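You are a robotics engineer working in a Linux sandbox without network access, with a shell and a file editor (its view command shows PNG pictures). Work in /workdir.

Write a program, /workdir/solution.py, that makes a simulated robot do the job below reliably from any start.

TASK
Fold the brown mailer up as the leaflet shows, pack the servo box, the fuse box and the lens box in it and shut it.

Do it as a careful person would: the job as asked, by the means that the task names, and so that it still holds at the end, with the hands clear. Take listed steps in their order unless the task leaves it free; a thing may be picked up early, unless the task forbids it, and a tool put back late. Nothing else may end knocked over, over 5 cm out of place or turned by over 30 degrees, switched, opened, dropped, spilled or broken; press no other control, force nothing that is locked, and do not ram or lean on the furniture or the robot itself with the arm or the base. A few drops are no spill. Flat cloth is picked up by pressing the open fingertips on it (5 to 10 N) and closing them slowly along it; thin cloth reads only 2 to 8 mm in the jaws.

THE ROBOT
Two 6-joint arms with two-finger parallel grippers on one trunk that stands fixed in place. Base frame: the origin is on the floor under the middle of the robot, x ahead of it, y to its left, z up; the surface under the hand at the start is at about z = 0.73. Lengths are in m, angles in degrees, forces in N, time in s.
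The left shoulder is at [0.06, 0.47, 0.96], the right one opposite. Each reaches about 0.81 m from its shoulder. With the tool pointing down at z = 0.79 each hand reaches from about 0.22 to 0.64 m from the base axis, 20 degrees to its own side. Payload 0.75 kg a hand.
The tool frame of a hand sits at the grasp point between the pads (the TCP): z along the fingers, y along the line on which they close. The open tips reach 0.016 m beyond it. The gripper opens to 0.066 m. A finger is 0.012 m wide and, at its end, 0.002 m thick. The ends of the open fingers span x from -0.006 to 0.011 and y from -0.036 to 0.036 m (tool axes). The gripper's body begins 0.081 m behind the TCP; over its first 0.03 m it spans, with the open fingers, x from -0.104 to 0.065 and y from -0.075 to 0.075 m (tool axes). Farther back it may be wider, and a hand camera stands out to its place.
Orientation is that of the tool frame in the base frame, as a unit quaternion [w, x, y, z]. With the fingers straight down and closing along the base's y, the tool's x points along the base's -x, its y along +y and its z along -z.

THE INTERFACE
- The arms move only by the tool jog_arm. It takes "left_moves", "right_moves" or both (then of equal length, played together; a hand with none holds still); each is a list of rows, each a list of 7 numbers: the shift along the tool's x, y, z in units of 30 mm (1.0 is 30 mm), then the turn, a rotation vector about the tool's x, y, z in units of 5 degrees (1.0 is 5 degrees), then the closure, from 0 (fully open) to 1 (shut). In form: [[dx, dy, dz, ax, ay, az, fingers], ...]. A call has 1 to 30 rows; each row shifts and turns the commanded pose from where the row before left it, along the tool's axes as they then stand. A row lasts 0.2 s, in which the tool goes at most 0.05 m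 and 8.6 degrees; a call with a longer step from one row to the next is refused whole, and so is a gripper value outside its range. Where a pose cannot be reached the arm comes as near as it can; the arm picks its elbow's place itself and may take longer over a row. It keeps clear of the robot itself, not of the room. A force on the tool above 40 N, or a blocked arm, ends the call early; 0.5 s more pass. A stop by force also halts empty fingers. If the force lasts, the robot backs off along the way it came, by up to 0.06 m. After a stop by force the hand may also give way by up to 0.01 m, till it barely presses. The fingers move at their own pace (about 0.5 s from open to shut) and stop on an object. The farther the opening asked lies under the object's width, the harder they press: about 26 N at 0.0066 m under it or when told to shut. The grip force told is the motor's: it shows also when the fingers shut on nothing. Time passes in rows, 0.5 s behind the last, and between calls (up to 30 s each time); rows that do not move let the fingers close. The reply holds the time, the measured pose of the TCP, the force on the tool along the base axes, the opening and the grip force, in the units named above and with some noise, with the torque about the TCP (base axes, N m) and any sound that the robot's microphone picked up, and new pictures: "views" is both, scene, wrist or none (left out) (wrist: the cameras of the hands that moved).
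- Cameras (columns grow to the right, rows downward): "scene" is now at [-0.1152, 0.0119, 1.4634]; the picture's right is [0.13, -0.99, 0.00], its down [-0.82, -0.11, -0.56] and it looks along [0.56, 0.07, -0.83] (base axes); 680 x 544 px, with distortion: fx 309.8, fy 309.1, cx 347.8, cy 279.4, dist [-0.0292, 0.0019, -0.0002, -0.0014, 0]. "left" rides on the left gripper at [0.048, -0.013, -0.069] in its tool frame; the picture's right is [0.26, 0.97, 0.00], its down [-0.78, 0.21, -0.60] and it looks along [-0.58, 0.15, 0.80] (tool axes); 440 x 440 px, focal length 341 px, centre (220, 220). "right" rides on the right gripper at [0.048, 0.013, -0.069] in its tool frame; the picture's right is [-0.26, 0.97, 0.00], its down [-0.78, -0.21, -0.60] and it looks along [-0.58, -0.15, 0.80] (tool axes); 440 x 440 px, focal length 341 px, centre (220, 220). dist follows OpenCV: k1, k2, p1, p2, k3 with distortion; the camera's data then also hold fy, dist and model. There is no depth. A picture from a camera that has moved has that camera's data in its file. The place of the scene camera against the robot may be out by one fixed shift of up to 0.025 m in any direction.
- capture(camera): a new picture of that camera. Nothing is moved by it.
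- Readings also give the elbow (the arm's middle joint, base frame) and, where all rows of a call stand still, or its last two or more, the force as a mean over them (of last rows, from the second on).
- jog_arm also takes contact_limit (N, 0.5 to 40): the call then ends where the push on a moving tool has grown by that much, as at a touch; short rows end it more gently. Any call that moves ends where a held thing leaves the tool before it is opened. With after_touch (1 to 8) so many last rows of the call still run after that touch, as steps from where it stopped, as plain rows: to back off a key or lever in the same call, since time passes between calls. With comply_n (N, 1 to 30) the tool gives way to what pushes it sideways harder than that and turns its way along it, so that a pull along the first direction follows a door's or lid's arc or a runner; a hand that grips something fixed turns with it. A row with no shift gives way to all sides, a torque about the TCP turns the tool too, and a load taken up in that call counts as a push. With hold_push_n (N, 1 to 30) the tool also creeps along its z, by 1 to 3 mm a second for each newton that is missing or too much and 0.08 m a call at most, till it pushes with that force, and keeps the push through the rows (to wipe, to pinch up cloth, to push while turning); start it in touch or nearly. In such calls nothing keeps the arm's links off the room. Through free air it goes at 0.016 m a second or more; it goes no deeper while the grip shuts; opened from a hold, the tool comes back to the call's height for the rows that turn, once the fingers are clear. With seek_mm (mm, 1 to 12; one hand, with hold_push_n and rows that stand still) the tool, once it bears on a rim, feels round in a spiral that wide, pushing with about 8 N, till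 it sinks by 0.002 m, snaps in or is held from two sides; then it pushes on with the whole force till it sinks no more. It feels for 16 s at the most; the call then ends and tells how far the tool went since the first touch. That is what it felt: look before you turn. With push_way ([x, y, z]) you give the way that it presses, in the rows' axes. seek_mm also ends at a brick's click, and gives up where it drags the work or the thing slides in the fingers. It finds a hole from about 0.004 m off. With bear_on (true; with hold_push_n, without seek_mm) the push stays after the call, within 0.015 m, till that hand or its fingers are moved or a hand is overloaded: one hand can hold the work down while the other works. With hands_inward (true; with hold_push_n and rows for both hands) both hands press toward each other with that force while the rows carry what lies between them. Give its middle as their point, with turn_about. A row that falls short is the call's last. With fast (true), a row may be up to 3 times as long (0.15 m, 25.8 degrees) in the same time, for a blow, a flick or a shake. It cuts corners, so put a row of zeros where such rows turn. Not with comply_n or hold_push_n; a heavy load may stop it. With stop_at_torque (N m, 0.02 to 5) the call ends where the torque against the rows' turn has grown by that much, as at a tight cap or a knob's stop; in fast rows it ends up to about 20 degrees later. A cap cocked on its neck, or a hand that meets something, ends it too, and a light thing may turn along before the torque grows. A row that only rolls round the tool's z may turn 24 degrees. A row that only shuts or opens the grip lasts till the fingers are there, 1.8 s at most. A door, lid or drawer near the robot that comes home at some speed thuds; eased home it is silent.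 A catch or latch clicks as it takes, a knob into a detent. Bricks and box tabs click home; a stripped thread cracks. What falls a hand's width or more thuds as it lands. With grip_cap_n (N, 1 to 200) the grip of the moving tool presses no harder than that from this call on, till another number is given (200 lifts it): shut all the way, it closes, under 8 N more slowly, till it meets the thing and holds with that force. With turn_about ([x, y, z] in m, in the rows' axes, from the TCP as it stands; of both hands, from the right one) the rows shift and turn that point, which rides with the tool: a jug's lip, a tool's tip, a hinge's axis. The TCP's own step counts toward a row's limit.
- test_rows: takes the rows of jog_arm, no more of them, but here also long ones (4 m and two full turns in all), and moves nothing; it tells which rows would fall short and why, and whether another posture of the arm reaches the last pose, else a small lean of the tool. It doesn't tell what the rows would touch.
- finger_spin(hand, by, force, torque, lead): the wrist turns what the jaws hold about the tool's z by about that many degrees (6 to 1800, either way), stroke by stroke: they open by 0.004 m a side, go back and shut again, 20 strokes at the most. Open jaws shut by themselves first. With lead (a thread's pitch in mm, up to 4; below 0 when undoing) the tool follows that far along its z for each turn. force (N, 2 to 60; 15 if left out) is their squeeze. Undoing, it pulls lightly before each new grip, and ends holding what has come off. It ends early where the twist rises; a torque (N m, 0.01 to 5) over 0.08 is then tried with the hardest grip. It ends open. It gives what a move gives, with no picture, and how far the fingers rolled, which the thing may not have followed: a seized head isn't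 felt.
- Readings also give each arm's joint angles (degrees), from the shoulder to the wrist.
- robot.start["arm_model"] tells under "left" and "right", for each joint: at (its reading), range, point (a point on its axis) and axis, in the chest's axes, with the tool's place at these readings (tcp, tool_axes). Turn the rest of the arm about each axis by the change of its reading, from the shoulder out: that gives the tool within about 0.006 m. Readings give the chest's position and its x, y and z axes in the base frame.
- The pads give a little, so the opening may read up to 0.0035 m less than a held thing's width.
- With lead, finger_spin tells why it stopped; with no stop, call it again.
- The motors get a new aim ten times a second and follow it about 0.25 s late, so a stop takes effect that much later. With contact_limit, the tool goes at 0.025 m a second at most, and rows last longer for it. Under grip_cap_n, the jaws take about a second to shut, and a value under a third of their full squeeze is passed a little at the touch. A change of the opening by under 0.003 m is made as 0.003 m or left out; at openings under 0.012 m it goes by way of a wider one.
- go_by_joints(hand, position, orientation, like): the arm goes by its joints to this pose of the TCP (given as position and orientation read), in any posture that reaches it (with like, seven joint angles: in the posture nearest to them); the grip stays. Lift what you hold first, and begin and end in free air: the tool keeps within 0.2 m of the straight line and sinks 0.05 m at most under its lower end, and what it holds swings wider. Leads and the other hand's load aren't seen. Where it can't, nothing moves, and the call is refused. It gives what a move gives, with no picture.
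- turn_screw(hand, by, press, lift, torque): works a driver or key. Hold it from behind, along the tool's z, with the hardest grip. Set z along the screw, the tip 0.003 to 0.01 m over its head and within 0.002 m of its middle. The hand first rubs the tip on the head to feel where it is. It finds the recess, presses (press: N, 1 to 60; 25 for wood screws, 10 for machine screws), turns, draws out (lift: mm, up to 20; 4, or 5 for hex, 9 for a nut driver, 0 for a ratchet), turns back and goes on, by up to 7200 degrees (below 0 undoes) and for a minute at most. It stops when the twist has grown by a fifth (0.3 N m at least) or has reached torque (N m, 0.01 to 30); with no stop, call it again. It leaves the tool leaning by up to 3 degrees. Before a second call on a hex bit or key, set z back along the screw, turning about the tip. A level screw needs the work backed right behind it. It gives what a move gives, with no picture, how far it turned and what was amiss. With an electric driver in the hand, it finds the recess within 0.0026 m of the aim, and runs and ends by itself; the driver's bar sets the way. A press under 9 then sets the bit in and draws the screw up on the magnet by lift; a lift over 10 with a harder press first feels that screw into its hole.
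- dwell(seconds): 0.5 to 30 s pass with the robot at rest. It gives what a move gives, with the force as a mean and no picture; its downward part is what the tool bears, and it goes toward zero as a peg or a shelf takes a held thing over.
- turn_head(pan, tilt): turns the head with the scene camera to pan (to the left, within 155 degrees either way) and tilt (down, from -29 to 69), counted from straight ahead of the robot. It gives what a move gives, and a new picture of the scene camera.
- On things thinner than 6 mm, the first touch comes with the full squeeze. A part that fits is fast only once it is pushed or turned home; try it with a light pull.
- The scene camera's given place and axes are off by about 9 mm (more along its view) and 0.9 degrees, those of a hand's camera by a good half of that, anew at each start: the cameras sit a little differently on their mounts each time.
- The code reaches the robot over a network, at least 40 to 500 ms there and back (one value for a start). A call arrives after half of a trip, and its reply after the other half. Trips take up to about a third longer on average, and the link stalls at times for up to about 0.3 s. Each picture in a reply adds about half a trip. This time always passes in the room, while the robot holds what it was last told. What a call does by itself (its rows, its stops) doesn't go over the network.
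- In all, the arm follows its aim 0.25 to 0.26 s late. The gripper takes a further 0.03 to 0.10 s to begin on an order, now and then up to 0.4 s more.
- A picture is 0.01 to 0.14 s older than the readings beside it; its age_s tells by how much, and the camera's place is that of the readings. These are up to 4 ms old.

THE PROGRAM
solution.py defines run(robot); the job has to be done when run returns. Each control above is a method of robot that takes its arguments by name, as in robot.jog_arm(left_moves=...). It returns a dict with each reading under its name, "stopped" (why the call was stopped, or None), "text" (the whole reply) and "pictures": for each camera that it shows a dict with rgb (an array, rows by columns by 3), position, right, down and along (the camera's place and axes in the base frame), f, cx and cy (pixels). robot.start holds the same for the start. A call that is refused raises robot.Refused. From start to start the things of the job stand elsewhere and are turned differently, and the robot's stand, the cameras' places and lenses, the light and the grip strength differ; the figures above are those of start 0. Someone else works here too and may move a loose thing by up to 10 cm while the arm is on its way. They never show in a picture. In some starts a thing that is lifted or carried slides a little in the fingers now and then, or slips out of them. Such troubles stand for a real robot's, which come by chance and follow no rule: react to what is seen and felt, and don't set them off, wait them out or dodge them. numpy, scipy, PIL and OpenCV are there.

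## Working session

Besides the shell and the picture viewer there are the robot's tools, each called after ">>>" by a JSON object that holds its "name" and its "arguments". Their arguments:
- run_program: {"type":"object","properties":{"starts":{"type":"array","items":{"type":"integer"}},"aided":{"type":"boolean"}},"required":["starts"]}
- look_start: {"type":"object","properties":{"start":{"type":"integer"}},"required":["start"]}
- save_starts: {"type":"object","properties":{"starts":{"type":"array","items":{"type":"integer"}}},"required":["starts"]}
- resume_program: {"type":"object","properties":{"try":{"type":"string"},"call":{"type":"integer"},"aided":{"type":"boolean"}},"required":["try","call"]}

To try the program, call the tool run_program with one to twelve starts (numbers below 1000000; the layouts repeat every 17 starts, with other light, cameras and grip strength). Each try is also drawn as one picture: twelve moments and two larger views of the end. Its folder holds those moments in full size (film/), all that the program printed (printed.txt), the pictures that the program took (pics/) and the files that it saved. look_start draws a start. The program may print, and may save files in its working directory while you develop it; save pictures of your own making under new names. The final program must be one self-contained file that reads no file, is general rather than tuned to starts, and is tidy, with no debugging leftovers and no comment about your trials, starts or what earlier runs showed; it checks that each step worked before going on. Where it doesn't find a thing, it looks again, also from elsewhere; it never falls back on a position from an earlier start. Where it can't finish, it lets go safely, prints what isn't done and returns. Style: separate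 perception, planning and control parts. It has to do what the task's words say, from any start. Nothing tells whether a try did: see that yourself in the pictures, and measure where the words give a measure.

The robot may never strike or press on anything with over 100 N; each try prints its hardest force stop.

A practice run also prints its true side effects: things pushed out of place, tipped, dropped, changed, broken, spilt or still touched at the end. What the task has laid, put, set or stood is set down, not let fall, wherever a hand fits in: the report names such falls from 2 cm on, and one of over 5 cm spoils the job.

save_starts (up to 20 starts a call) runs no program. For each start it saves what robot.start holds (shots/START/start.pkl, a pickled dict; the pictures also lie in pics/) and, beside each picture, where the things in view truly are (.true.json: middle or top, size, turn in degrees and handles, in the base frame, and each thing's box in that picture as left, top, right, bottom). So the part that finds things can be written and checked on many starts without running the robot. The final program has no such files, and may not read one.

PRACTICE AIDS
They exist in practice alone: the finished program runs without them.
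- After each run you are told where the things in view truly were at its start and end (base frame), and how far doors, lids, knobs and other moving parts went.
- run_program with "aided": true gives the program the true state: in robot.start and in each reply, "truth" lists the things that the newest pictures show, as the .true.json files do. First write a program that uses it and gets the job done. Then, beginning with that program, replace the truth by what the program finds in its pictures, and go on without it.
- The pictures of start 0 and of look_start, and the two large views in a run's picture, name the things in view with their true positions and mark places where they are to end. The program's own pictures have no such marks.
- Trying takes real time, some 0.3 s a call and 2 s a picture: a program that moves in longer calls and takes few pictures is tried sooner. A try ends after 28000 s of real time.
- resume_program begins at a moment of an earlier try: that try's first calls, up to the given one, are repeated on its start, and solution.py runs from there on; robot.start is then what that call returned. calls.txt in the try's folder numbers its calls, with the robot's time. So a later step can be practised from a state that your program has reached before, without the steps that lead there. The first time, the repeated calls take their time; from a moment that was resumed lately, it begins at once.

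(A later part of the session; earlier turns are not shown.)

```bash
cd /workdir; cat src/g_poses.py
```

```text
def pushing_pose(belief, hinge, angle, spot, axes, grip=1.0, finger=0, panel=None, folds=None):
    """The pose whose fingers hold a hinge at an angle by bearing on a panel's outer face.

    The fingertip is near `spot` (flat u, v in mm); where the finger's flank would meet the panel first,
    the hand stands back by that much.
    """
    panel = panel or hinge
    rotation, shift = belief.frames({**(folds or {}), hinge: angle})[panel]
    pose = at_tip(rotation @ vec(*spot, 0) * MM + shift, axes, grip, finger)
    flat = (finger_cloud(pose, finger) - shift) @ rotation
    intrusion = flat[beside_panel(panel, flat) < 1.5 * MM, 2].max(initial=0)
    return pose._replace(position=pose.position - intrusion * rotation[:, 2])


def inner_normal(belief, panel, folds):
    return belief.frames(folds)[panel][0][:, 2]


def anchor_pose(belief, hand):
    """Both open fingers on a flat side wall, which keeps the blank from sliding and from turning."""
    u = np.clip(284 - belief.point(0, SIDE[hand] * 180, 0)[0] / MM, 0, 38)
    return at_tip(belief.point(u, SIDE[hand] * 151, 5), belief.axes @ attitude(hand, 32, 0, -90), grip_for(min(66, 104 - 2 * u)))


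TowHold = namedtuple("TowHold", "panel u v angles")


def towing_pose(belief, hand, hold):
    """The fingertips together on a flat panel; the hand's attitude does not follow the mailer's."""
    return at_tip(belief.point(hold.u, SIDE[hand] * hold.v, 5), attitude(hand, *hold.angles), 0.94)


def towed(pose, start, end):
    """Where a hand goes when the spot under its fingertips goes with the mailer from one place to another."""
    spot = (pose.position + pose.axes @ TIP - vec(*start[:2], 0)) * (1, 1, 0)
    return shifted(pose, vec(*(end - start)[:2], 0) + turn(Z, end[2] - start[2]) @ spot - spot)


Nip = namedtuple("Nip", "panel spot finger tilt roll gap push squeeze")
NIP_LEVEL = -3.6  # the roll at which one finger stands on the card and the other just bears on the table


def nip_for(hand, part):
    """How a hand creases up a flat panel; `finger` is the one that stands on the card."""
    s = SIDE[hand]
    return {"inner": Nip(hand + " inner", (0, 216 * s), -s, 0, 42, 5, 15, 6),
            "wing": Nip(hand + " wing", (184, 132.4 * s), -s, -28, 33, 8, 15, 6),
            "flat front": Nip("front", (-115.7, -35 * s), s, -12, 28, 3.5, 19, 11),
            "front": Nip("front", (-115.7, -35 * s), s, -25, 40, 3.5, 19, 12)}[part]


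def nip_axes(outward, nip, roll):
    closing = -nip.finger * outward
    upright = np.array([np.cross(closing, -Z), closing, -Z]).T
    return rot(np.cross(outward, Z), roll) @ rot(closing, nip.tilt) @ upright


def tilt_rise(nip):
    """How much higher the middle of a tilted fingertip is than its lower corner."""
    return 5.75 * MM * abs(np.sin(np.radians(nip.tilt)))


def nip_pose(belief, nip, roll, opening=FULL_OPENING):
    """One finger stands on the card behind a hinge, the other at the panel's edge; a roll lifts that edge."""
    outward = belief.axes @ PANELS[nip.panel].outward
    foot = belief.point(*nip.spot, 3.3) - (FULL_OPENING - nip.gap * MM) * outward
    rise = tilt_rise(nip) + 2.5 * MM * np.sin(np.radians(roll))
    return at_tip(foot + Z * rise, nip_axes(outward, nip, roll), grip_for(opening / MM), nip.finger)


def curl_pose(belief, nip, start, angle):
    """The outer finger of the nip, turning the front wall over from the angle `start`."""
    inward = belief.axes @ X
    roll, tilt, under = (np.interp(angle, (55, 90), ends)
                         for ends in ((0, -12), (nip.tilt, -18), (59 * np.sin(np.radians(start)) - 4, 21)))
    downward, nip = rot(belief.axes @ Y, max(angle, 84 + roll)) @ inward, nip._replace(tilt=tilt)
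    point = belief.point(*nip.spot, 0, "front", {"front": angle}) + under * MM * downward
    grip = np.interp(angle, (min(start, 70), 80), (0, 0.5))
    return at_tip(point + Z * tilt_rise(nip), nip_axes(-inward, nip, roll), grip, -nip.finger)


def scoop_pose(belief, hand, v):
    """The hand leaning over, its lower finger on the table, to slide under a wing."""
    s = SIDE[hand]
    return at_tip(belief.point(184, s * v, 4.5), belief.axes @ attitude(hand, 52), 0.0, s)


def wing_hold_pose(belief, hand, back, grip=1.0):
    """The hand holding a wing while the back wall, and the lid with it, stand at an angle."""
    s, wing, along = SIDE[hand], hand + " wing", scoop_pose(belief, hand, 0).axes[:, 2]
    closing = -unit(np.cross(along, belief.axes @ rot(-Y, back) @ X))
    folds = {"back": back, wing: np.degrees(np.arctan(np.tan(np.radians(36)) * np.cos(np.radians(back))))}
    axes = np.array([np.cross(closing, along), closing, along]).T
    pose = at_tip(belief.point(184, s * 110, 1.5, wing, folds), axes, grip, s)
    hinge = belief.point(184, s * 82, 1.5, wing, folds), belief.frames(folds)[wing][0] @ PANELS[wing].axis
    return swung(pose, *hinge, np.interp(back, (50, 100), (0, -12)))


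def back_push_pose(belief, hand, angle):
    """Shut fingers turning the back wall by the tuck."""
    axes = belief.axes @ attitude(hand, np.interp(angle, (95, 135), (45, 20)))
    return pushing_pose(belief, "back", angle, (np.interp(angle, (60, 130), (235, 248)), SIDE[hand] * 55), axes, panel="tuck")


def ear_push_pose(belief, hand, wall, angle):
    """Shut fingers turning an ear in; that first draws its wall upright, and then pushes it back out."""
    share, pushed_out = angle / 150, 90 if wall in belief.settled else 68
    dragged = np.interp(angle, (0, 40, 90, 150), (belief.fold(wall), 90, 90, pushed_out))
    if wall == "front":
        u, angles = -77, (45 - 5 * share, 3 + 10 * share, -25)
    else:
        u, angles = 85, (53 - 10 * share, -1 - 32 * share, 40)
    axes = belief.axes @ attitude(hand, *angles)
    return pushing_pose(belief, f"{hand} {wall} ear", angle, (u, SIDE[hand] * 128), axes, folds={wall: dragged})


UPRIGHT = 88  # the angle of front and back wall at which a side wall rolls freely over their ears


def floor_hold_pose(belief, hand):
    """The fingertips together on the floor, clear of the far side wall's swing."""
    return at_tip(belief.point(-4, SIDE[hand] * 22, 5), belief.axes @ attitude(hand, 15, -10, -90), 0.94)


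def ear_span_pose(belief, hand, walls, start):
    """The fingers lying across the sloping tops of a side's two ears, like the keystone of an arch.

    Their opening then sets the angles `walls` of front and back wall, which stood at `start` when the fingers landed.
    """
    s, along = SIDE[hand], np.interp(np.mean(start), (60, 74), (45, 37))
    folds = dict(zip(("front", "back"), walls))
    front, back = (belief.point(way * (130.8 - 0.635 * along), s * (89.7 + along), 1.5, f"{hand} {wall} ear", folds)
                   for way, wall in zip((-1, 1), folds))
    run, _, rise = belief.axes.T @ (back - front)
    axes = belief.axes @ attitude(hand, 62, -np.degrees(np.arctan2(rise, run)), 90)
    return Pose((front + back) / 2 - axes @ vec(10.6, 0, 7) * MM, axes, grip_for(np.hypot(run, rise) / MM - 12.4))


WALL_LIFTING = (  # outer, top and inner fold; the finger's reach past the inner hinge; lean, pitch, spin; opening; u; push
    (0, 0, 20, 48, 44, 0, 90, 40, 16, 0),
    (0, 3, 46, 38, 46, 0, 90, 40, 16, 1),
    (2, 4, 46, 28, 46, 0, 90, 40, 0, 1),
    (3, 4, 46, 19, 46, 0, 90, 40, 0, 1),
    (20, 7, 36, 19, 48, 0, 90, 40, 0, 2),
    (48, 8, 34, 20, 45, 0, 90, 40, 0, 2),
    (88, 8, 34, 22, 40, 0, 90, 40, 0, 2),
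    (62, 4, 28, 22, 42, 0, 90, 40, 0, 1),
    (40, 0, 20, 22, 44, 0, 90, 40, 0, 0))
WALL_ROLLING = (
    (90, 6, 34, 6, 12, -19, 180, 34, 8, 3),
    (91, 40, 40, 6, 8, -22, 180, 34, 8, 9),
    (91, 68, 40, 7, 3, -24, 180, 34, 8, 7),
    (91, 88, 42, 9, 0, -24, 180, 34, 8, 4),
    (90, 94, 48, 27, 0, -24, 180, 38, 8, 2),
    (90, 96, 60, 52, 0, -24, 180, 38, 8, 1))


def wall_hinges(hand):
    return [f"{hand} {part}" for part in ("outer", "top", "inner")]


def side_ears(hand):
    return [f"{hand} front ear", f"{hand} back ear"]


def locked_folds(hand):
    """The angles at which a locked side wall holds itself, its ears and the walls that they hang on."""
    return dict(zip(wall_hinges(hand) + side_ears(hand) + ["front", "back"], (90, 86, 94, 90, 90, 89, 90)))


def lifting_keys(belief, hand):
    """Key values for sliding a finger under a side wall's edge, swinging the wall up and letting it spring back."""
    keys = np.array(WALL_LIFTING, float)
    keys[0, :3] = [belief.fold(name) for name in wall_hinges(hand)] - vec(0, 0, 3)
    keys[1:7, :3] = np.maximum(keys[1:7, :3], keys[0, :3] + (0, 0, 12))
    return keys


def rolling_keys(belief, hand):
    """Key values for pushing a half-raised side wall upright and rolling it over its ears."""
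    folds, keys = vec(*map(belief.fold, wall_hinges(hand))), np.array(WALL_ROLLING, float)
    keys[:, 1:3] = np.maximum(keys[:, 1:3], folds[1:])
    keys[0, -1] = np.interp(folds.sum(), (100, 150), (3, 6))
    rising = np.repeat(keys[:1], 2, 0)
    rising[:, :3] = folds, (folds + keys[0, :3]) / 2
    for column, values in zip((4, 5, 6), ((36, 26, 17, 12), (-3, -8, -14, -19), (115, 135, 160, 180))):
        rising[:, column] = np.interp(rising[:, :3].sum(1), (60, 75, 100, 130), values)
    return np.vstack([rising, keys])


def wall_pose(belief, hand, keys):
    """The finger that lifts a side wall or rolls it over its ears, and the direction in which it pushes."""
    *angles, reach, lean, pitch, spin, opening, u, _ = keys
    folds, inner, s = dict(zip(wall_hinges(hand), angles)), hand + " inner", SIDE[hand]
    axes = belief.axes @ attitude(hand, lean, pitch, spin)
    pose = pushing_pose(belief, inner, folds[inner], (u, s * (159 + reach)), axes, grip_for(opening), s, folds=folds)
    return off_table(pose, 1.5 * MM), inner_normal(belief, inner, folds)


def over_wall_pose(belief, hand, u, v, z, opening):
    return at_tip(belief.point(u, SIDE[hand] * v, z), belief.axes @ attitude(hand, 0, -24, 180), grip_for(opening))


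def wall_pinch_pose(belief, hand, opening):
    """The jaws round a rolled side wall at this opening, the outer finger at the outer wall."""
    return over_wall_pose(belief, hand, 8, 94.5 - opening / 2, 12, opening)


def inside_hold_pose(belief, hand, box):
    """Shut fingers on a packed box, which holds the mailer down."""
    spot = box.place + belief.axes @ vec(*{"left": (-6, -10), "right": (8, 8)}[hand], 0) * MM
    return at_tip(spot + Z * (BOX_HEIGHT + 2 * MM), belief.axes @ attitude(hand, 0, -29, 180))


def wall_hold_pose(belief, hand):
    """One finger on top of a side wall, the hand leaning out of the lid's way."""
    s = SIDE[hand]
    return at_tip(belief.point(0, s * 89.5, 62.3), belief.axes @ attitude(hand, 55), 0.55, -s)


def tuck_hold_pose(belief, hand, angle, grip=1.0):
    point = belief.point(256, SIDE[hand] * 58, 1.5, "tuck", {"tuck": angle})
    return at_tip(point, belief.axes @ attitude(hand, 72, -angle, -90), grip)


def wing_pose(belief, hand, angle):
    """One finger behind the lid, the other folding a wing toward it."""
    s, opening = SIDE[hand], np.interp(angle, (0, 100, 120, 140, 160, 175), (52, 48, 41, 30, 19, 9))
    axes = belief.axes @ attitude(hand, 70, 0, -90)
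    return pushing_pose(belief, hand + " wing", angle, (172, s * 120), axes, grip_for(opening), s)


def crease_pose(belief, hand, lid, tuck):
    """The fingers on the root of the tuck, drawing the lid forward."""
    share = np.clip((lid + tuck - 60) / 116, 0, 1)
    axes = belief.axes @ attitude(hand, 35 - 28 * share, -5 - 44 * share)
    return pushing_pose(belief, "tuck", tuck, (238.5, -SIDE[hand] * 30), axes, 0.94, folds={"lid": lid})


def straddle_pose(belief, hand, lid, tuck, reach=31):
    """One finger on the tuck and one on the lid, astride their crease."""
    s, opening = SIDE[hand], 2 * reach * np.cos(np.radians(tuck / 2)) + 3.3
    axes = belief.axes @ attitude(hand, 12, 90 - lid - tuck / 2, 90)
    return pushing_pose(belief, "tuck", tuck, (225.5 + reach, -s * 30), axes, grip_for(opening), -s, folds={"lid": lid})


def lid_press_pose(belief, hand, lid, opening=52, pitch=-12):
    s, axes = SIDE[hand], belief.axes @ attitude(hand, 12, pitch, 90)
    return pushing_pose(belief, "lid", lid, (194.5, -s * 30), axes, grip_for(opening), s)
```

```bash
cd /workdir; cat src/k_control.py; cat src/h_layout.py
```

```text
# ----------------------------------------------------------------------------
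# Control
# ----------------------------------------------------------------------------

SAG_PER_METRE = np.radians([0, 2.65, 1.3, 5.5, 5.5, 0])
UNLOADED_PLAY = np.radians([0.3, 0.22, 0.29, 0.22, 0.13, 0.34])
JOINT_STIFFNESS = vec(55, 265, 227, 37, 37, 10)
JOINT_ENDS = np.radians([(-174.5, -103.5, 2.5, -174.5, -104.5, -174.5), (174.5, 69.5, 177.5, 174.5, 125.5, 174.5)])


def sag_at(hand, joints):
    """How far the hand's weight turns each joint."""
    tool, axes, pivots, directions = chain(hand, joints)
    return SAG_PER_METRE * (directions * np.cross(tool - 0.12 * axes[:, 2] - pivots, -Z)).sum(1)


def blend(a, b, share):
    swing = from_rotvec(share * to_rotvec(a.axes.T @ b.axes))
    return Pose(a.position + share * (b.position - a.position), a.axes @ swing, b.grip)


def steps_between(a, b, step, step_angle):
    angle = np.degrees(np.linalg.norm(to_rotvec(a.axes.T @ b.axes)))
    return max(1, int(np.ceil(max(np.linalg.norm(b.position - a.position) / step, angle / step_angle) - 1e-6)))


def subdivide(paths, step, step_angle):
    """The paths of one or two hands, cut together into short steps; their first poses are left out."""
    length = max(len(path) for path in paths.values())
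    paths = {hand: path + path[-1:] * (length - len(path)) for hand, path in paths.items()}
    fine = {hand: [] for hand in paths}
    for k in range(1, length):
        count = max(steps_between(path[k - 1], path[k], step, step_angle) for path in paths.values())
        for hand, path in paths.items():
            fine[hand] += [blend(path[k - 1], path[k], (i + 1) / count) for i in range(count)]
    return fine


def jog_row(a, b):
    shift = a.axes.T @ (b.position - a.position) / 0.03
    swing = np.degrees(to_rotvec(a.axes.T @ b.axes)) / 5
    return [float(value) for value in (*shift, *swing, b.grip)]


class Arm:
    """What an arm was last told: the true pose wanted, and the command that makes up for its errors.

    `push` is the force that the hand is to exert at `pusher`, a point in the tool's frame.
    """

    def __init__(self, hand, goal, command, joints):
        self.hand, self.goal, self.command, self.joints = hand, goal, command, joints
        self.slack, self.push, self.pusher = np.zeros(6), np.zeros(3), TIP
        self.carrying = False

    def command_for(self, pose, belief):
        zeros, foot = belief.x[ZEROS[self.hand]], belief.x[FOOT[self.hand]]
        true = inverse_kinematics(self.hand, pose.position - foot, pose.axes, self.joints + zeros)
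        if true is None:
            raise NoWay(f"the {self.hand} arm cannot reach {np.round(pose.position, 3)}")
        tool, axes, pivots, directions = chain(self.hand, true)
        torques = (directions * np.cross(tool + axes @ self.pusher - pivots, self.push)).sum(1)
        joints, sag = true - zeros + torques / JOINT_STIFFNESS, sag_at(self.hand, true)
        play = UNLOADED_PLAY + 0.42 * np.abs(sag)
        self.slack = np.clip(self.slack + 6 * (joints - self.joints), -play, play)
        self.joints, self.goal = joints, pose
        wanted = joints + self.slack - sag
        allowed = np.clip(wanted, *JOINT_ENDS)
        if np.abs(wanted - allowed).max() > np.radians(4):
            raise NoWay(f"a joint of the {self.hand} arm is at its end")
        return Pose(*chain(self.hand, allowed)[:2], pose.grip)


class Rig:
    """Moves the hands in true coordinates, with the calibration held in the belief."""

    def __init__(self, robot):
        self.robot, self.reply, self.belief, self.arms = robot, robot.start, Belief(), {}
        self.clicks, self.last_moved = 0, "left"
        for hand in SIDE:
            self.resync(hand, self.resting_command(hand, 0.0))

    def call(self, name, **arguments):
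        try:
            reply = getattr(self.robot, name)(**arguments)
        except self.robot.Refused as refusal:
            raise Failure(f"{name} was refused ({refusal})") from refusal
        self.clicks += str(reply.get("heard")).count("click")
        self.reply = {**self.reply, "pictures": {}, "heard": None, **reply}
        return self.reply

    def resting_command(self, hand, grip):
        """The command that keeps an arm where it is; a stop leaves both arms with theirs."""
        joints = read_joints(self.reply, hand)
        return Pose(*chain(hand, joints - 0.8 * sag_at(hand, joints))[:2], grip)

    def resync(self, hand, command):
        """Takes the arm to be where it is wanted, under a given command."""
        self.arms[hand] = Arm(hand, self.pose(hand, command.grip), command, read_joints(self.reply, hand))

    def pose(self, hand, grip=None):
        tool = self.belief.arm(hand, read_joints(self.reply, hand))[:2]
        return Pose(*tool, self.arms[hand].goal.grip if grip is None else grip)

    def goal(self, hand):
        return self.arms[hand].goal

    def opening(self, hand):
        return self.reply[hand + "_gripper_width"]

    def grips(self, hand):
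        return self.goal(hand).grip == 1 and self.opening(hand) > MM

    def tip(self, hand, finger=0):
        position, axes, _ = self.pose(hand)
        return position + axes @ (TIP + Y * finger * self.opening(hand) / 2)

    def torque(self, hand):
        return vec(*self.reply[hand + "_wrist_torque"])

    def lag(self, hand):
        return self.pose(hand).position - self.goal(hand).position

    def jump(self, hand, pose):
        """Goes by the joints to a pose in free air; the wrist is then unwound and the command is known exactly."""
        x, y, z, w = map(float, Rotation.from_matrix(pose.axes).as_quat())
        self.call("go_by_joints", hand=hand, position=pose.position.tolist(), orientation=[w, x, y, z],
                  like=joint_readings(hand, upright_joints(hand, pose.position, pose.axes)))
        self.resync(hand, pose._replace(grip=self.goal(hand).grip))

    def move(self, paths, step=0.03, step_angle=6.5, hold=0, **options):
        """Moves one or both hands along straight lines through poses."""
        wanted = subdivide({h: [self.goal(h)] + list(path) for h, path in paths.items()}, step, step_angle)
        arms = {h: copy.copy(self.arms[h]) for h in paths}
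        commands = {h: [arms[h].command_for(pose, self.belief) for pose in path] for h, path in wanted.items()}
        self.arms.update(arms)
        self.follow({h: path + path[-1:] * hold for h, path in commands.items()}, options)

    def follow(self, commands, options):
        while any(commands.values()):
            commands = subdivide({h: [self.arms[h].command] + path for h, path in commands.items()}, 0.048, 8.4)
            played = self.play({h: path[:30] for h, path in commands.items()}, options)
            commands = {h: path[played:] for h, path in commands.items()}

    def play(self, commands, options):
        """Sends one call's worth of commands and tells how many of them were carried out."""
        rows = {h + "_moves": [jog_row(a, b) for a, b in zip([self.arms[h].command] + path, path)]
                for h, path in commands.items()}
        reply = self.call("jog_arm", **rows, **options)
        row = re.search(r"stopped in row (\d+)", reply["text"])
        played = int(row.group(1)) if row else max(len(path) for path in commands.values())
        for hand, path in commands.items():
            self.arms[hand].command, self.last_moved = path[played - 1], hand
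        stop = reply["stopped"] or ("out of reach" if "out of reach" in reply["text"] else "")
        if "left the tool" in stop and not any(self.arms[hand].carrying for hand in commands):
            self.take_up_again()
        elif stop:
            for hand in SIDE:
                self.resync(hand, self.resting_command(hand, self.arms[hand].command.grip))
            raise Failure(f"a move was cut short ({stop})")
        return played

    def take_up_again(self):
        """Restores the commands after a harmless stop."""
        commands = {hand: [arm.command] for hand, arm in self.arms.items()}
        for hand, arm in self.arms.items():
            arm.command = self.resting_command(hand, arm.command.grip)
        self.follow(commands, {})

    def go(self, hand, *poses, **options):
        self.move({hand: poses}, **options)

    def shift(self, hand, by, **options):
        self.go(hand, shifted(self.goal(hand), by), **options)

    def grip(self, hand, grip, hold=2, **options):
        self.go(hand, self.goal(hand)._replace(grip=grip), hold=hold, **options)

    def land(self, hand, pose, step=0.004, **options):
        """Goes slowly to a nearby pose, making up for how far the hand now is beside its goal."""
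        self.go(hand, shifted(pose, -self.lag(hand) * (1, 1, 0)), step=step, **options)

    def back_out(self, hand, distance, **options):
        self.shift(hand, -distance * self.goal(hand).axes[:, 2], **options)

    def exert(self, hand, force, finger=0, at=TIP):
        """Sets the force that a point of a finger is to exert in the moves that follow."""
        self.arms[hand].push = np.zeros(3) + force
        self.arms[hand].pusher = at + Y * finger * self.opening(hand) / 2

    def press(self, hand, force, finger=0):
        """Makes a hand push down with a force where it stands; 0 lets go."""
        start = self.arms[hand].push
        for share in (0.4, 1.0) if force else (1.0,):
            self.exert(hand, start + share * (-Z * force - start), finger)
            self.go(hand, self.goal(hand))

    def pressing(self, hand):
        return self.arms[hand].push.any()

    def wait(self, seconds):
        for waited in range(0, seconds, 30):
            self.call("dwell", seconds=min(30, seconds - waited))

    def view(self, camera):
        return View(camera, self.call("capture", camera=camera))


def work_places(bay):
    """Where the mailer is to lie (x, y, yaw): while it is flat, and once its back wall is up.

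    That is a little to one side, since the hand on that side has to reach right across it.
    """
    y = np.clip(0.02 if bay.right > -0.3 else -0.02, bay.right + 0.245, bay.right + 0.31)
    return vec(min(0.28, bay.far - 0.29), y, 0), vec(0.38, y, 0)


def hand_for(y):
    return "left" if y > 0 else "right"


def supposed(belief, place, folds=()):
    """The belief with the mailer at another place and, where given, with other folds."""
    other = belief.copy()
    other.x[POSE] = place
    for name in folds:
        other.x[FOLD[name]] = np.radians(folds[name])
    return other


def lies_at(belief, place, distance, degrees):
    off = belief.x[POSE] - place
    return np.hypot(*off[:2]) < distance and abs(off[2]) < np.radians(degrees)


def tow_holds(belief, hand):
    spots = [(hand + " outer", 0, 135), (hand + " outer", 40, 135), (hand + " outer", 20, 132), (hand + " outer", 0, 122),
             (hand + " back ear", 86, 118), (hand + " wing", 175, 105), ("lid", 190, 55), ("back", 86, 55), ("floor", 0, 55)]
    return [TowHold(*spot, angles) for spot in spots if all(abs(belief.fold(name)) < 4 for name in lineage(spot[0]))
            for angles in ((32, 0, -90), (25, 0, 0), (15, 15, 90), (25, 25, -90), (15, -15, 90), (20, 10, 0))]


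def tow_plan(belief, obstacles_with, place):
    """A hold on the mailer for each hand, and how far toward a place they can tow it."""
    def poses(hand, hold):
        return [above(towing_pose(belief, hand, hold))] + [towing_pose(step, hand, hold) for step in way]

    def fits(hand, hold):
        return all(around[hand].room_at(pose, table=False) > 7 * MM
                   for around, pose in zip(obstacles[:1] + obstacles, poses(hand, hold)))

    def apart(holds):
        return all(cKDTree(body_cloud(left)).query(body_cloud(right))[0].min() > 0.03
                   for left, right in zip(*map(poses, SIDE, holds)))

    start = belief.x[POSE]
    for share in (1, 0.5, 0.25):
        way = [supposed(belief, start + k * share * (place - start)) for k in (0, 0.25, 0.5, 0.75, 1)]
        obstacles = [obstacles_with(belief=step) for step in way]
        options = [[hold for hold in tow_holds(belief, hand) if fits(hand, hold)] for hand in SIDE]
        for holds in itertools.product(*options):
            if apart(holds):
                return dict(zip(SIDE, holds)), way[-1].x[POSE]
    raise NoWay("the hands cannot reach the mailer to tow it")


FLAT_WORK_ROOM = ((-30, 30, -245, 245), (150, 218, 130, 245))  # rectangles of u and v; v counts toward the lead hand
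UPRIGHT_WORK_ROOM = ((-170, 62, -225, 225), (-110, 100, -172, 172), (-25, 65, -260, 260))


def lead_hand(bay):
    """The hand that reaches best over the middle of the work."""
    return hand_for(work_places(bay)[0][1])


def work_room(bay, place, rectangles):
    """The outlines of the room that the hands need on the table round the mailer."""
    scale = vec(1, SIDE[lead_hand(bay)]) * MM
    return [place[:2] + np.array([(u0, v0), (u1, v0), (u1, v1), (u0, v1)]) * scale for u0, u1, v0, v1 in rectangles]


def swept_room(belief, place):
    """The outlines that the mailer's low panels pass through on the way to a place."""
    return [outline[:, :2] for step in np.linspace(belief.x[POSE], place, 12)
            for outline in panel_outlines(supposed(belief, step).frames()).values()
            if outline[:, 2].min() < TABLE + 0.025]


class Zones:
    """Parts of the table that are to be free of boxes."""

    def __init__(self, outlines):
        self.grid = TableMap(2 * MM, (0, -0.6), (0.8, 1.3))
        free = np.ones(self.grid.places.shape[:2], np.uint8)
        for outline in outlines:
            cv2.fillPoly(free, [self.cells(outline)[:, ::-1].astype(np.int32)], 0)
        self.distance = cv2.distanceTransform(free, cv2.DIST_L2, 5) * self.grid.cell

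    def cells(self, points):
        return np.round((points[:, :2] - self.grid.places[0, 0]) / self.grid.cell).astype(int)

    def gap(self, box):
        return self.distance[tuple(self.cells(box_rim(box)).T)].min()


def box_rim(box):
    shares = np.array([(a, b, 0) for a in (-0.5, -0.25, 0, 0.25, 0.5) for b in (-0.5, 0, 0.5)])
    return box.place + (shares * BOX_SIZE[box.name]) @ rot(Z, box.yaw).T


Grasp = namedtuple("Grasp", "hand quarter tilt")  # with an even quarter turn the jaws span the box's width
GRASPS = list(itertools.starmap(Grasp, itertools.product(SIDE, range(4), (0, 10, 18, 26, -12, -24))))
HOVER = 0.07
SLOTS = {"servo": (6, -32, 0), "fuse": (26, 25, 90), "lens": (-19, 25, 90)}  # u, v, yaw
OPEN_BOX = {"front": 90, "back": 90, **{f"{side} {part}": 90 for side in SIDE
                                        for part in ("front ear", "back ear", "outer", "top", "inner")}}


def grasp_width(box, grasp):
    return BOX_SIZE[box.name][1 - grasp.quarter % 2]


def grasp_pose(box, grasp, play=18):
    """The hand round a box with its jaws `play` millimetres wider than the box."""
    axes = rot(Z, box.yaw + 90 * grasp.quarter) @ DOWN @ rot(Y, grasp.tilt)
    return at_tip(box.place + 7 * MM * Z, axes, grip_for(grasp_width(box, grasp) / MM + play))


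def hover_pose(box, grasp):
    """From where the hand's camera looks at a box that it is to grip or has set down."""
    pose = grasp_pose(box, grasp)
    return shifted(pose, -HOVER * pose.axes[:, 2])


def way_in(box, grasp, inside):
    """From where a box is lowered to its place, and to where the hand backs off."""
    pose = grasp_pose(box, grasp, 5)
    return shifted(pose, -0.085 * pose.axes[:, 2] if inside else 0.03 * Z)


def slot(belief, name):
    u, v, yaw = SLOTS[name]
    return Box(name, belief.point(u, v, CARD / MM), np.degrees(belief.x[2]) + yaw)


def is_packed(belief, box):
    """Whether a box stands in the mailer, clear of where the tuck and the wings go."""
    return np.all(np.abs((box_rim(box) - belief.point(6, 0, 0)) @ belief.axes[:, :2]) < vec(52, 74) * MM)


def rated_grasps(box, obstacles, grasps=GRASPS):
    """The grasps that fit round a box where it stands, each with the room that it has."""
    rated = {}
    for grasp in grasps:
        pose = grasp_pose(box, grasp)
        room = min(obstacles[grasp.hand].room_at(stop, table=False) for stop in (pose, shifted(pose, 0.03 * Z), hover_pose(box, grasp)))
        if room > 4 * MM:
            rated[grasp] = min(room, (FULL_OPENING - grasp_width(box, grasp)) / 2)
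    return rated


def best_transfer(grasps, target, obstacles, inside):
    """Of some rated grasps, the one with the most room for setting the box down at a target: (grasp, target) or None.

    The target may come back turned by half a turn.
    """
    best, most = None, 2 * MM
    for (grasp, room), half_turn in itertools.product(grasps.items(), (0, 180)):
        turned = target._replace(yaw=target.yaw + half_turn)
        for pose in (grasp_pose(turned, grasp, 5), way_in(turned, grasp, inside)):
            room = min(room, 0.02, obstacles[grasp.hand].room_at(pose, table=False)) if room > most else room
        if room > most:
            best, most = (grasp, turned), room
    return best


def parking_plan(box, grasps, bay, obstacles, zones, later, target, packing_obstacles):
    """A grasp and a place outside some zones for a box, or None.

    Near places are preferred, those outside the zones `later`, and those from which one grasp takes the box to its target.
    """
    packing = [grasp for grasp in GRASPS if best_transfer({grasp: 1}, target, packing_obstacles, True)]
    places = [Box(box.name, vec(x, y, TABLE), yaw) for x in np.arange(bay.far - 0.03, 0.22, -0.0125)
              for y in np.arange(bay.right + 0.032, bay.left - 0.02, 0.0125) for yaw in (0, 90, 45, 135)]
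    costed = [(np.linalg.norm(place.place - box.place) + 0.3 * bool(later and later.gap(place) < 6 * MM), place)
              for place in places if within_bay(bay, box_rim(place)) and zones.gap(place) > 6 * MM]
    best, least = None, np.inf
    for cost, place in sorted(costed, key=lambda item: item[0]):
        if cost < min(least, 0.75) and abs(place.place[1] - box.place[1]) < 0.3:
            cost += 0 if rated_grasps(place, packing_obstacles, packing) else 0.2 if later else np.inf
            transfer = cost < least and best_transfer(grasps, place, obstacles, False)
            if transfer:
                best, least = transfer, cost
    return best


def within_bay(bay, points):
    return np.all((points[:, :2] > (0.2, bay.right + 0.012)) & (points[:, :2] < (bay.far - 0.008, bay.left)))
```

```bash
cd /workdir; cat dev/hook.py; cat dev/mk.py; cat dev/S dev/L; cat dev/walls.py
```

```text
import pickle, base64, zlib, sys, time as _time, traceback
np.set_printoptions(precision=1, suppress=True, linewidth=200)
LOG = open('log.txt', 'w')
_print = print
def print(*a):
    LOG.write(' '.join(str(x) for x in a) + '\n'); LOG.flush()
def fmt(v, n=0): return ','.join(f'{x:.{n}f}' for x in v)
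TRUE_NAME = {'front': 'front wall', 'back': 'back wall', 'lid': 'lid', 'tuck': 'tuck flap'}
for _s in SIDE:
    TRUE_NAME.update({_s + ' front ear': _s + ' front ear', _s + ' back ear': _s + ' back ear', _s + ' wing': _s + ' lid wing',
                      _s + ' outer': _s + ' outer wall', _s + ' top': _s + ' wall top', _s + ' inner': _s + ' inner wall'})
def short(n): return ''.join(w[0] for w in n.split())
class Dev:
    calls = 0; truth = {}; seen = set(); derived = set(); log = []; step = 0; job = None
def absorb(r):
    Dev.seen = set(); Dev.derived = set()
    for t in r.get('truth', []):
        n = t['name'].replace('brown mailer ', ''); Dev.truth[n] = t; Dev.seen.add(n)
    m = Dev.truth.get('brown mailer')
    for w, sign in (('front', -1), ('back', 1)):
        ears = [Dev.truth[f'{s} {w} ear'] for s in SIDE if f'{s} {w} ear' in Dev.seen]
        if m and ears and w + ' wall' not in Dev.seen and Dev.truth.get(w + ' wall', {}).get('now', 0) > 30:
            a = np.mean([vec(*e['axis']) * np.sign(e['axis'][2]) for e in ears], 0); u = rot(Z, m['yaw'] + 90) @ X
            Dev.truth[w + ' wall'] = dict(Dev.truth[w + ' wall'], now=round(float(np.degrees(np.arctan2(a[2], sign * a @ u))), 1)); Dev.derived.add(w + ' wall')
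def true_folds(seen=False): return {n: Dev.truth[t]['now'] for n, t in TRUE_NAME.items() if t in Dev.truth and (not seen or t in Dev.seen | Dev.derived)}
def true_text():
    m = Dev.truth.get('brown mailer')
    if not m: return ''
    return f"M{fmt(1000*vec(*m['centre'][:2]))},{wrap(m['yaw']+90, 360):.0f}" + (f",t{m['tilt']:.0f} " if m['tilt'] > 0.9 else ' ') + ' '.join(f"{short(n)}={a:.0f}" for n, a in true_folds(True).items() if abs(a) > 1.9)
SKIP = {'call', 'play', 'follow', 'move', 'go', 'view', 'act', '<lambda>', 'ensure', 'reach_fold', '<listcomp>', 'run', '<module>', 'logged_look', 'checked_ensure', 'logged_move', 'shift', 'command_by_joints', 'main', 'logged_sight'}
def tag():
    names, f = [], sys._getframe(1)
    while f:
        if f.f_code.co_filename == tag.__code__.co_filename and f.f_code.co_name not in SKIP: names.append(f.f_code.co_name)
        f = f.f_back
    return '/'.join(names[::-1][1:][-3:])
_call = Rig.call
def call(self, name, **kw):
    r = _call(self, name, **kw); Dev.calls += 1; absorb(r)
    hands = [h for h in SIDE if h + '_moves' in kw]
    Dev.log.append(dict(n=Dev.calls, name=name, reply={k: (v if k != 'pictures' else {c: {a: b for a, b in p.items() if a != 'rgb'} for c, p in v.items()}) for k, v in r.items() if k not in ('truth',)}, truth=dict(Dev.truth), seen=set(Dev.seen), x=self.belief.x.copy(), cov=self.belief.cov.copy() if name == 'capture' else None,
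                        arms={h: (self.arms[h].joints.copy(), self.arms[h].slack.copy(), self.arms[h].push.copy()) for h in hands}, tag=tag()))
    extra = [l[:110] for l in r['text'].split('\n') if not l.startswith(('time', 'left_', 'right_', 'chest', 'head pan', 'left joints allow', 'right joints allow')) and 'stops so far' not in l]
    if name == 'capture': Dev.pictures.append((kw['camera'], true_folds(True))); return r
    out = f"#{Dev.calls} {tag()}"
    for h in hands:
        out += f" {h[0]}:{fmt(1000*self.belief.axes.T@(self.tip(h)-self.belief.origin))} e{fmt(1000*self.lag(h))} F{fmt(r[h+'_contact_force'])} w{1000*self.opening(h):.1f}/{r[h+'_finger_force']:.0f}"
    print(out, '|', true_text(), *(['!!'] + extra if extra and name == 'jog_arm' else []))
    return r
Rig.call = call
Dev.pictures = []
def true_pose(b):
    m = Dev.truth['brown mailer']; src = [vec(0, 0)]; dst = [vec(*m['centre'][:2])]
    piv = {'front': (-56.5, 0), 'back': (56.5, 0), 'left outer': (0, 93), 'right outer': (0, -93)}
    for n, p in piv.items():
        if TRUE_NAME[n] in Dev.seen: src.append(vec(*p) * MM); dst.append(vec(*Dev.truth[TRUE_NAME[n]]['pivot'][:2]))
    src, dst = np.array(src), np.array(dst); a, c = src - src.mean(0), dst - dst.mean(0); y0 = np.radians(m['yaw'] + 90)
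    yaw = np.arctan2((a[:, 0] * c[:, 1] - a[:, 1] * c[:, 0]).sum() + 0.004 * np.sin(y0), (a * c).sum() + 0.004 * np.cos(y0))
    return vec(*(dst.mean(0) - turn(Z, yaw)[:2, :2] @ src.mean(0)), yaw)
_look = Skills.look
def logged_look(self, *hands, **kw):
    Dev.pictures = []; t = _time.process_time(); o = _look(self, *hands, **kw); b = self.belief
    seen = {}
    for _, folds in Dev.pictures: seen.update(folds)
    text = ''
    if 'brown mailer' in Dev.truth:
        d = b.x[POSE] - true_pose(b); text = f"dP{fmt(1000*d[:2],1)},{np.degrees(wrap(d[2])):.1f} "
    for n in HINGES:
        true = seen.get(n); s = np.degrees(b.spread(FOLD[n]))
        if n in b.settled and (true is None or abs(b.fold(n) - true) < 12): continue
        if true is not None and abs(b.fold(n) - true) > 2.5:
            text += f"{short(n)}={b.fold(n):.0f}~{s:.0f}({true:.0f})! "
            if abs(b.fold(n) - true) > max(5, 3 * s):
                text += 'FALSE '
                if CHEAT: b.expect(n, true, 2)
        elif s > 3: text += f"{short(n)}={b.fold(n):.0f}~{s:.0f} "
    print(f"#{Dev.calls} LOOK {tag()} {','.join(hands)} {_time.process_time()-t:.1f}s {text}" + (f"unseen {set(('scene',)+hands)-o.seen} " if len(o.seen) <= len(hands) else '') + (f"missed {[short(m) for m in o.missed]}" if o.missed else ''))
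    return o
Skills.look = logged_look
_sight = Boxes.sight_box
def logged_sight(self, hand, name, near):
    ok = _sight(self, hand, name, near); t = next((t for n, t in Dev.truth.items() if n.startswith(name)), None); text = ''
    if ok: box = self.boxes[name]; text = f"{fmt(1000*box.place[:2])},{box.yaw:.0f}"
    if t: text += f" true {fmt(1000*vec(*t['centre']))},{t['yaw']:.0f}" + (f" tilt {t['tilt']:.0f}" if t.get('tilt', 0) > 1 else '')
    print(f"#{Dev.calls} SIGHT {tag()} {hand} {name} {ok} {text}")
    return ok
Boxes.sight_box = logged_sight
def checkpoint(job, name):
    rig = job.rig
    arms = {h: dict(a.__dict__, goal=tuple(a.goal), command=tuple(a.command)) for h, a in rig.arms.items()}
    views = {c: dict(v.__dict__, rgb=v.rgb.shape, smooth=None) for c, v in job.last_views.items()}
    extra = {k: v for k, v in job.__dict__.items() if k not in ('rig', 'belief', 'bay', 'boxes', 'last_views')}
    pickle.dump(dict(time=rig.reply['time'], calls=Dev.calls, step=Dev.step, truth=Dev.truth, belief=rig.belief.__dict__, arms=arms, clicks=rig.clicks, views=views, extra=extra,
                     bay=job.bay and tuple(job.bay), boxes={n: tuple(b) for n, b in job.boxes.items()}), open(f'state_{Dev.calls}.pkl', 'wb'))
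    print(f"== {Dev.calls} t={rig.reply['time']:.0f} {name}", true_text())
class Abort(Exception): pass
Dev.tries = {}; Dev.first = 0; BUDGET = 1100; RETRIES = 2
_ensure = Skills.ensure
def checked_ensure(self, aim, done, act, *a, **kw):
    def main():
        Dev.tries[aim] = Dev.tries.get(aim, 0) + 1
        checkpoint(self, aim)
        if Dev.calls - Dev.first > BUDGET or (Dev.tries[aim] > RETRIES and not aim.startswith(('move', 'tow', 'fold the back part', 'pack'))): raise Abort(aim)
        act()
    return _ensure(self, aim, done, main, *a, **kw)
Skills.ensure = checked_ensure
def begin(robot):
    job = Job(robot); rig = job.rig
    if STATES and robot.start['time'] > 1:
        s = pickle.loads(zlib.decompress(base64.b64decode(STATES[min(STATES, key=lambda t: abs(t - robot.start['time']))])))
        Dev.calls, Dev.truth, Dev.step, rig.clicks = s['calls'], s['truth'], s['step'], s['clicks']; rig.belief.__dict__.update(s['belief']); job.__dict__.update(s['extra'])
        for h, a in s['arms'].items(): rig.arms[h].__dict__.update(a, goal=Pose(*a['goal']), command=Pose(*a['command']))
        job.bay = s['bay'] and Bay(*s['bay']); job.boxes = {n: Box(*b) for n, b in s['boxes'].items()}
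        for c, v in s['views'].items():
            job.last_views[c] = View.__new__(View); job.last_views[c].__dict__.update(v, rgb=np.zeros(v['rgb'], np.uint8))
    absorb(robot.start); Dev.first = Dev.calls
    return job
def run(robot):
    job = Dev.job = begin(robot); steps = job.steps(); result = 'DONE'
    try:
        for Dev.step in range(Dev.step, min(UPTO, len(steps))):
            checkpoint(job, 'STEP ' + steps[Dev.step][0]); steps[Dev.step][1]()
        Dev.step += 1; checkpoint(job, 'END')
        if UPTO >= len(steps): job.let_go()
    except (Failure, Abort) as failure:
        result = f'STOPPED in {steps[min(Dev.step, len(steps) - 1)][0]}: {failure}'
    except Exception:
        print(traceback.format_exc()); result = 'CRASH'
    print('RESULT', result, f"t={job.rig.reply['time']:.0f} cpu={_time.process_time():.0f}", true_text()); _print(result)
    pickle.dump(Dev.log, open('log.pkl', 'wb'))
_move = Rig.move
def logged_move(self, paths, *a, **kw):
    if self.belief.spread(POSE)[0] < 0.02 and NEAR:
        fr = self.belief.frames(); up = [n for n in PANELS if fr[n][0][2, 2] < 0.95]; low = {}
        fine = subdivide({h: [self.goal(h)] + list(p) for h, p in paths.items()}, 0.02, 10)
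        for h, path in fine.items():
            o = OTHER[h]; tree = cKDTree(body_cloud(fine[o][-1] if o in fine else self.goal(o)))
            for p in path:
                B = body_cloud(p); g = {short(n): panel_gap(fr, n, B) for n in up}
                g['table'] = B[:, 2].min() - TABLE; g['hand'] = tree.query(B[::3], distance_upper_bound=0.03)[0].min()
                g['plate'] = np.hypot(np.maximum(B[:, 0] - 0.18, 0), np.maximum(B[:, 2] - 0.83, 0)).min()
                for k, v in g.items(): low[h[0] + ':' + k] = min(low.get(h[0] + ':' + k, 1), v)
        bad = [f'{k}={1000*v:.0f}' for k, v in low.items() if v < 0.004]
        if bad: print('   near', *bad)
    return _move(self, paths, *a, **kw)
Rig.move = logged_move
NEAR = True
CHEAT = False
#!/usr/bin/env python3
"""mk.py [UPTO [run call]...] [NAME=value...] | final: src (+ hook) -> solution.py"""
import sys,glob,zlib,base64,pickle,py_compile
src=''.join(open(f).read() for f in sorted(glob.glob('/workdir/src/[a-y]_*.py')))
if sys.argv[1:2]==['final']:
    open('/workdir/solution.py','w').write(src); py_compile.compile('/workdir/solution.py',doraise=True); sys.exit()
opts=[a for a in sys.argv[1:] if '=' in a]; args=[a for a in sys.argv[1:] if '=' not in a]
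states={}; upto=int(args[0]) if args else 99
for run,n in zip(args[1::2],args[2::2]):
    d=sorted(glob.glob('/workdir/runs/'+run+'*'))[0]; raw=open(f'{d}/state_{n}.pkl','rb').read(); s=pickle.loads(raw)
    t=s.get('time') or next(e for e in pickle.load(open(d+'/log.pkl','rb')) if e['n']==int(n))['reply']['time']
    states[float(t)]=base64.b64encode(zlib.compress(raw)).decode(); print('resume',d.split('/')[-1],'call',s['calls'],'t',t)
open('/workdir/solution.py','w').write(src+f'\nSTATES={states!r}\nUPTO={upto}\n'+open('/workdir/dev/hook.py').read()+'\n'.join(opts)+'\n')
py_compile.compile('/workdir/solution.py',doraise=True)
#!/bin/bash
# S run...: summary of runs
for r in "$@"; do d=$(ls -d /workdir/runs/$r* | head -1); echo "--- $(basename $d)"; grep -E '^(==|While|RESULT|Traceback|[A-Za-z]*Error)' $d/log.txt | cut -c1-${W:-170}; done
#!/bin/bash
# L run [from [to [width]]]: log of a run
d=$(ls -d /workdir/runs/$1* | head -1)
awk -v a=${2:-0} -v b=${3:-99999} '/^#/{n=substr($1,2)+0} n>=a && n<=b' $d/log.txt | cut -c1-${4:-200}
"""One line for each attempt at rolling a wall."""
import sys; sys.path.insert(0,'/workdir/dev')
from lib import *
def ang(e,h): return '/'.join(f"{e['truth'][h+n]['now']:.0f}" if h+n in e['seen'] else '-' for n in (' outer wall',' wall top',' inner wall'))
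for r in sys.argv[1:]:
  for d in sorted(glob.glob('/workdir/runs/'+r+'*')):
    L=[e for e in pickle.load(open(d+'/log.pkl','rb')) if e['name']!='capture']; b=Belief()
    for i,e in enumerate(L):
        if 'pinch_wall' in e['tag'] and 'pinch_wall' not in L[i-1]['tag']:
            h=next(iter(e['arms'])); P=[]
            k=i-1
            while 'push_wall' in L[k]['tag']: P.insert(0,L[k]); k-=1
            if len(P)<14: continue
            def tip(e):
                b.x=e['x']; p,a=b.arm(h,read_joints(e['reply'],h))[:2]; return b.axes.T@(p+a@TIP-b.origin)*1000
            k=i
            while k<len(L) and ('pinch_wall' in L[k]['tag'] or 'lock_wall' in L[k]['tag']): k+=1
            Q=L[i:k]; clicks=[q['tag'].split('/',1)[-1][-15:]+str(j) for j,q in enumerate(Q) if 'click' in str(q['reply'].get('heard'))]
            pin=[q for q in Q if 'pinch_wall' in q['tag']][-1]; g=[q for q in Q if q['tag'].endswith('lock_wall/grip')]
            t=tip(P[-11]); 
            print(d[-7:],e['n'],h[0],f'z{t[2]:.0f}',ang(P[-11],h),'>',ang(P[-7],h),'>',ang(P[-1],h),'pin',ang(pin,h),f"v{abs(tip(pin)[1]):.0f} w{1000*pin['reply'][h+'_gripper_width']:.1f}",'open',ang(g[0],h) if g else '','end',ang(Q[-1],h),clicks)
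```

```bash
cd /workdir; export OMP_NUM_THREADS=1; python3 dev/walls.py 091 2>&1 | cut -c1-200 | head -40; dev/S 091_start3 | sed -n 18,60p
```

```text
_start0 528 l z72 90/6/34 > 88/47/61 > 88/91/60 pin 90/72/108 v88 w8.5 open 90/80/99 end 90/83/96 ['_wall/lock_wall6']
_start0 626 r z69 90/10/26 > 88/87/31 > 89/98/53 pin 90/73/108 v90 w8.6 open 90/81/98 end 90/86/94 ['_wall/lock_wall5']
_start1 492 r z71 90/7/28 > 85/83/37 > 89/98/50 pin 90/72/108 v87 w8.3 open 90/78/102 end 90/81/98 ['lock_wall/press12']
_start1 573 l z70 90/9/27 > 86/83/32 > 89/98/54 pin 90/70/110 v89 w8.3 open 90/76/103 end 90/85/94 ['lock_wall/press12']
start10 471 r z71 90/7/36 > 85/78/48 > 89/98/58 pin 90/70/110 v87 w8.4 open 90/75/104 end 90/86/94 ['lock_wall/press13']
start10 554 l z70 90/9/29 > 87/86/34 > 89/98/54 pin 90/70/110 v89 w8.4 open 90/76/103 end 90/88/91 ['lock_wall/press12']
start12 468 r z71 90/9/28 > 84/80/34 > 89/98/53 pin 90/70/110 v88 w8.5 open 90/80/99 end 90/85/94 ['_wall/lock_wall6']
start12 550 l z71 90/9/28 > 84/82/34 > 89/98/55 pin 90/71/109 v88 w8.3 open 90/76/103 end 90/85/94 ['lock_wall/press12']
start13 440 r z71 90/6/27 > 84/78/38 > 89/98/56 pin 90/72/108 v86 w8.4 open 90/76/103 end 90/90/89 ['lock_wall/press12']
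start13 522 l z71 90/8/28 > 86/84/36 > 89/98/53 pin 90/71/109 v91 w8.4 open 90/79/100 end 90/84/96 ['lock_wall/press12']
start14 469 l z68 91/10/25 > 90/89/28 > 89/98/58 pin 90/70/110 v86 w8.5 open 90/80/99 end 90/80/99 ['_wall/lock_wall6']
start14 551 r z71 90/9/26 > 86/85/31 > 89/98/53 pin 90/70/110 v89 w8.5 open 90/82/98 end 90/85/94 ['_wall/lock_wall6']
start16 458 r z71 90/6/23 > 86/82/31 > 89/98/56 pin 90/70/110 v87 w8.3 open 90/76/103 end 90/81/98 ['lock_wall/press12']
start16 560 l z70 90/9/30 > 87/82/36 > 89/98/52 pin 90/70/110 v92 w8.3 open 90/76/103 end 90/88/91 ['lock_wall/press13']
_start2 589 r z73 90/3/33 > 90/14/95 > 90/10/140 pin 90/59/121 v88 w8.1 open 90/49/117 end 50/34/81 []
_start2 657 r z59 74/42/77 > 74/43/77 > 90/54/122 pin 90/58/121 v88 w8.1 open 90/49/118 end 51/34/81 []
_start2 725 r z59 74/43/76 > 74/43/77 > 90/53/123 pin 90/58/121 v88 w8.1 open 90/50/118 end 52/34/81 []
_start2 793 r z59 73/43/77 > 73/43/77 > 90/55/122 pin 90/58/121 v89 w8.1 open 90/50/116 end 51/34/81 []
_start2 860 r z59 77/45/77 > 78/44/79 > 90/53/123 pin 90/58/121 v88 w8.1 open 90/51/117 end 52/34/81 []
_start3 455 l z67 91/15/31 > 89/90/29 > 89/98/54 pin 90/69/111 v85 w8.2 open 90/70/109 end 90/70/109 []
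_start3 526 l z53 90/70/107 > 90/70/107 > 90/70/106 pin 90/68/112 v83 w8.2 open 89/70/100 end 50/56/65 []
_start5 472 l z70 90/6/33 > 88/74/47 > 89/98/56 pin 90/71/109 v90 w8.5 open 90/80/99 end 90/86/93 ['_wall/lock_wall5']
_start5 555 r z69 90/10/37 > 89/81/42 > 89/98/55 pin 90/72/108 v92 w8.5 open 90/79/101 end 90/87/93 ['lock_wall/press12']
_start7 521 r z70 90/6/33 > 83/73/50 > 89/98/59 pin 90/70/110 v87 w8.4 open 90/77/102 end 90/86/94 ['lock_wall/press13']
_start7 604 l z70 90/7/28 > 87/83/36 > 89/98/53 pin 90/72/108 v90 w8.4 open 90/77/102 end 90/81/98 ['lock_wall/press12']
_start8 488 l z70 90/6/26 > 88/84/33 > 89/98/57 pin 90/78/102 v88 w8.5 open 90/81/98 end 90/81/98 ['_wall/lock_wall5']
_start8 569 r z70 90/6/35 > 90/72/46 > 89/98/57 pin 90/78/103 v89 w8.7 open 90/81/98 end 90/89/91 ['_wall/lock_wall5']
== 274 t=534 fold the front part M380,22,1 f=9 b=76 ri=19
== 289 t=555 fold the front part M380,22,1 f=22 b=76 ri=19
== 309 t=601 STEP turn the ears in M384,21,0 f=82 b=76 lw=2 ri=19
== 309 t=601 fold the left back ear part M384,21,0 f=82 b=76 lw=2 ri=19
== 326 t=654 fold the left front ear part M384,21,0 f=82 b=64 lbe=87 lw=2 ri=19
== 341 t=698 fold the right back ear part M384,21,0 f=69 b=64 lfe=98 li=18 ri=19
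== 368 t=773 fold the right front ear part M383,21,0 f=69 b=66 lfe=98 lbe=87 li=18
== 384 t=820 STEP fold and lock one side wall M383,21,0 f=69 b=66 lfe=98 lbe=87 li=18 rfe=98
== 384 t=820 lock the left wall M383,21,0 f=69 b=66 lfe=98 lbe=87 li=18 rfe=98
While trying to lock the left wall: the wall's tabs have not caught.
== 495 t=1085 lock the left wall M382,10,0 f=87 lfe=90 lt=70 ri=18
While trying to lock the left wall: the wall's tabs have not caught.
== 561 t=1228 lock the left wall M379,1,3 lt=54 li=63 ri=18
While trying to lock the left wall: a move was cut short (stopped in row 3 (left hand): the force on the tool passed its limit at 40 N (the readings are from after the st
== 613 t=1349 lock the left wall M384,-8,3 f=81 lt=54 li=62 rfe=98 ri=18
While trying to lock the left wall: a move was cut short (stopped in row 3 (left hand): the force on the tool passed its limit at 40 N (the readings are from after the st
== 661 t=1463 lock the left wall M385,-12,2 f=82 lt=54 rfe=98 ri=18
While trying to lock the left wall: a move was cut short (stopped in row 4 (left hand): the force on the tool passed its limit at 40 N (the readings are from after the st
RESULT STOPPED in fold and lock one side wall: could not lock the left wall t=1583 cpu=334 M386,-17,2 f=82 lt=54 rfe=98 ri=18
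```

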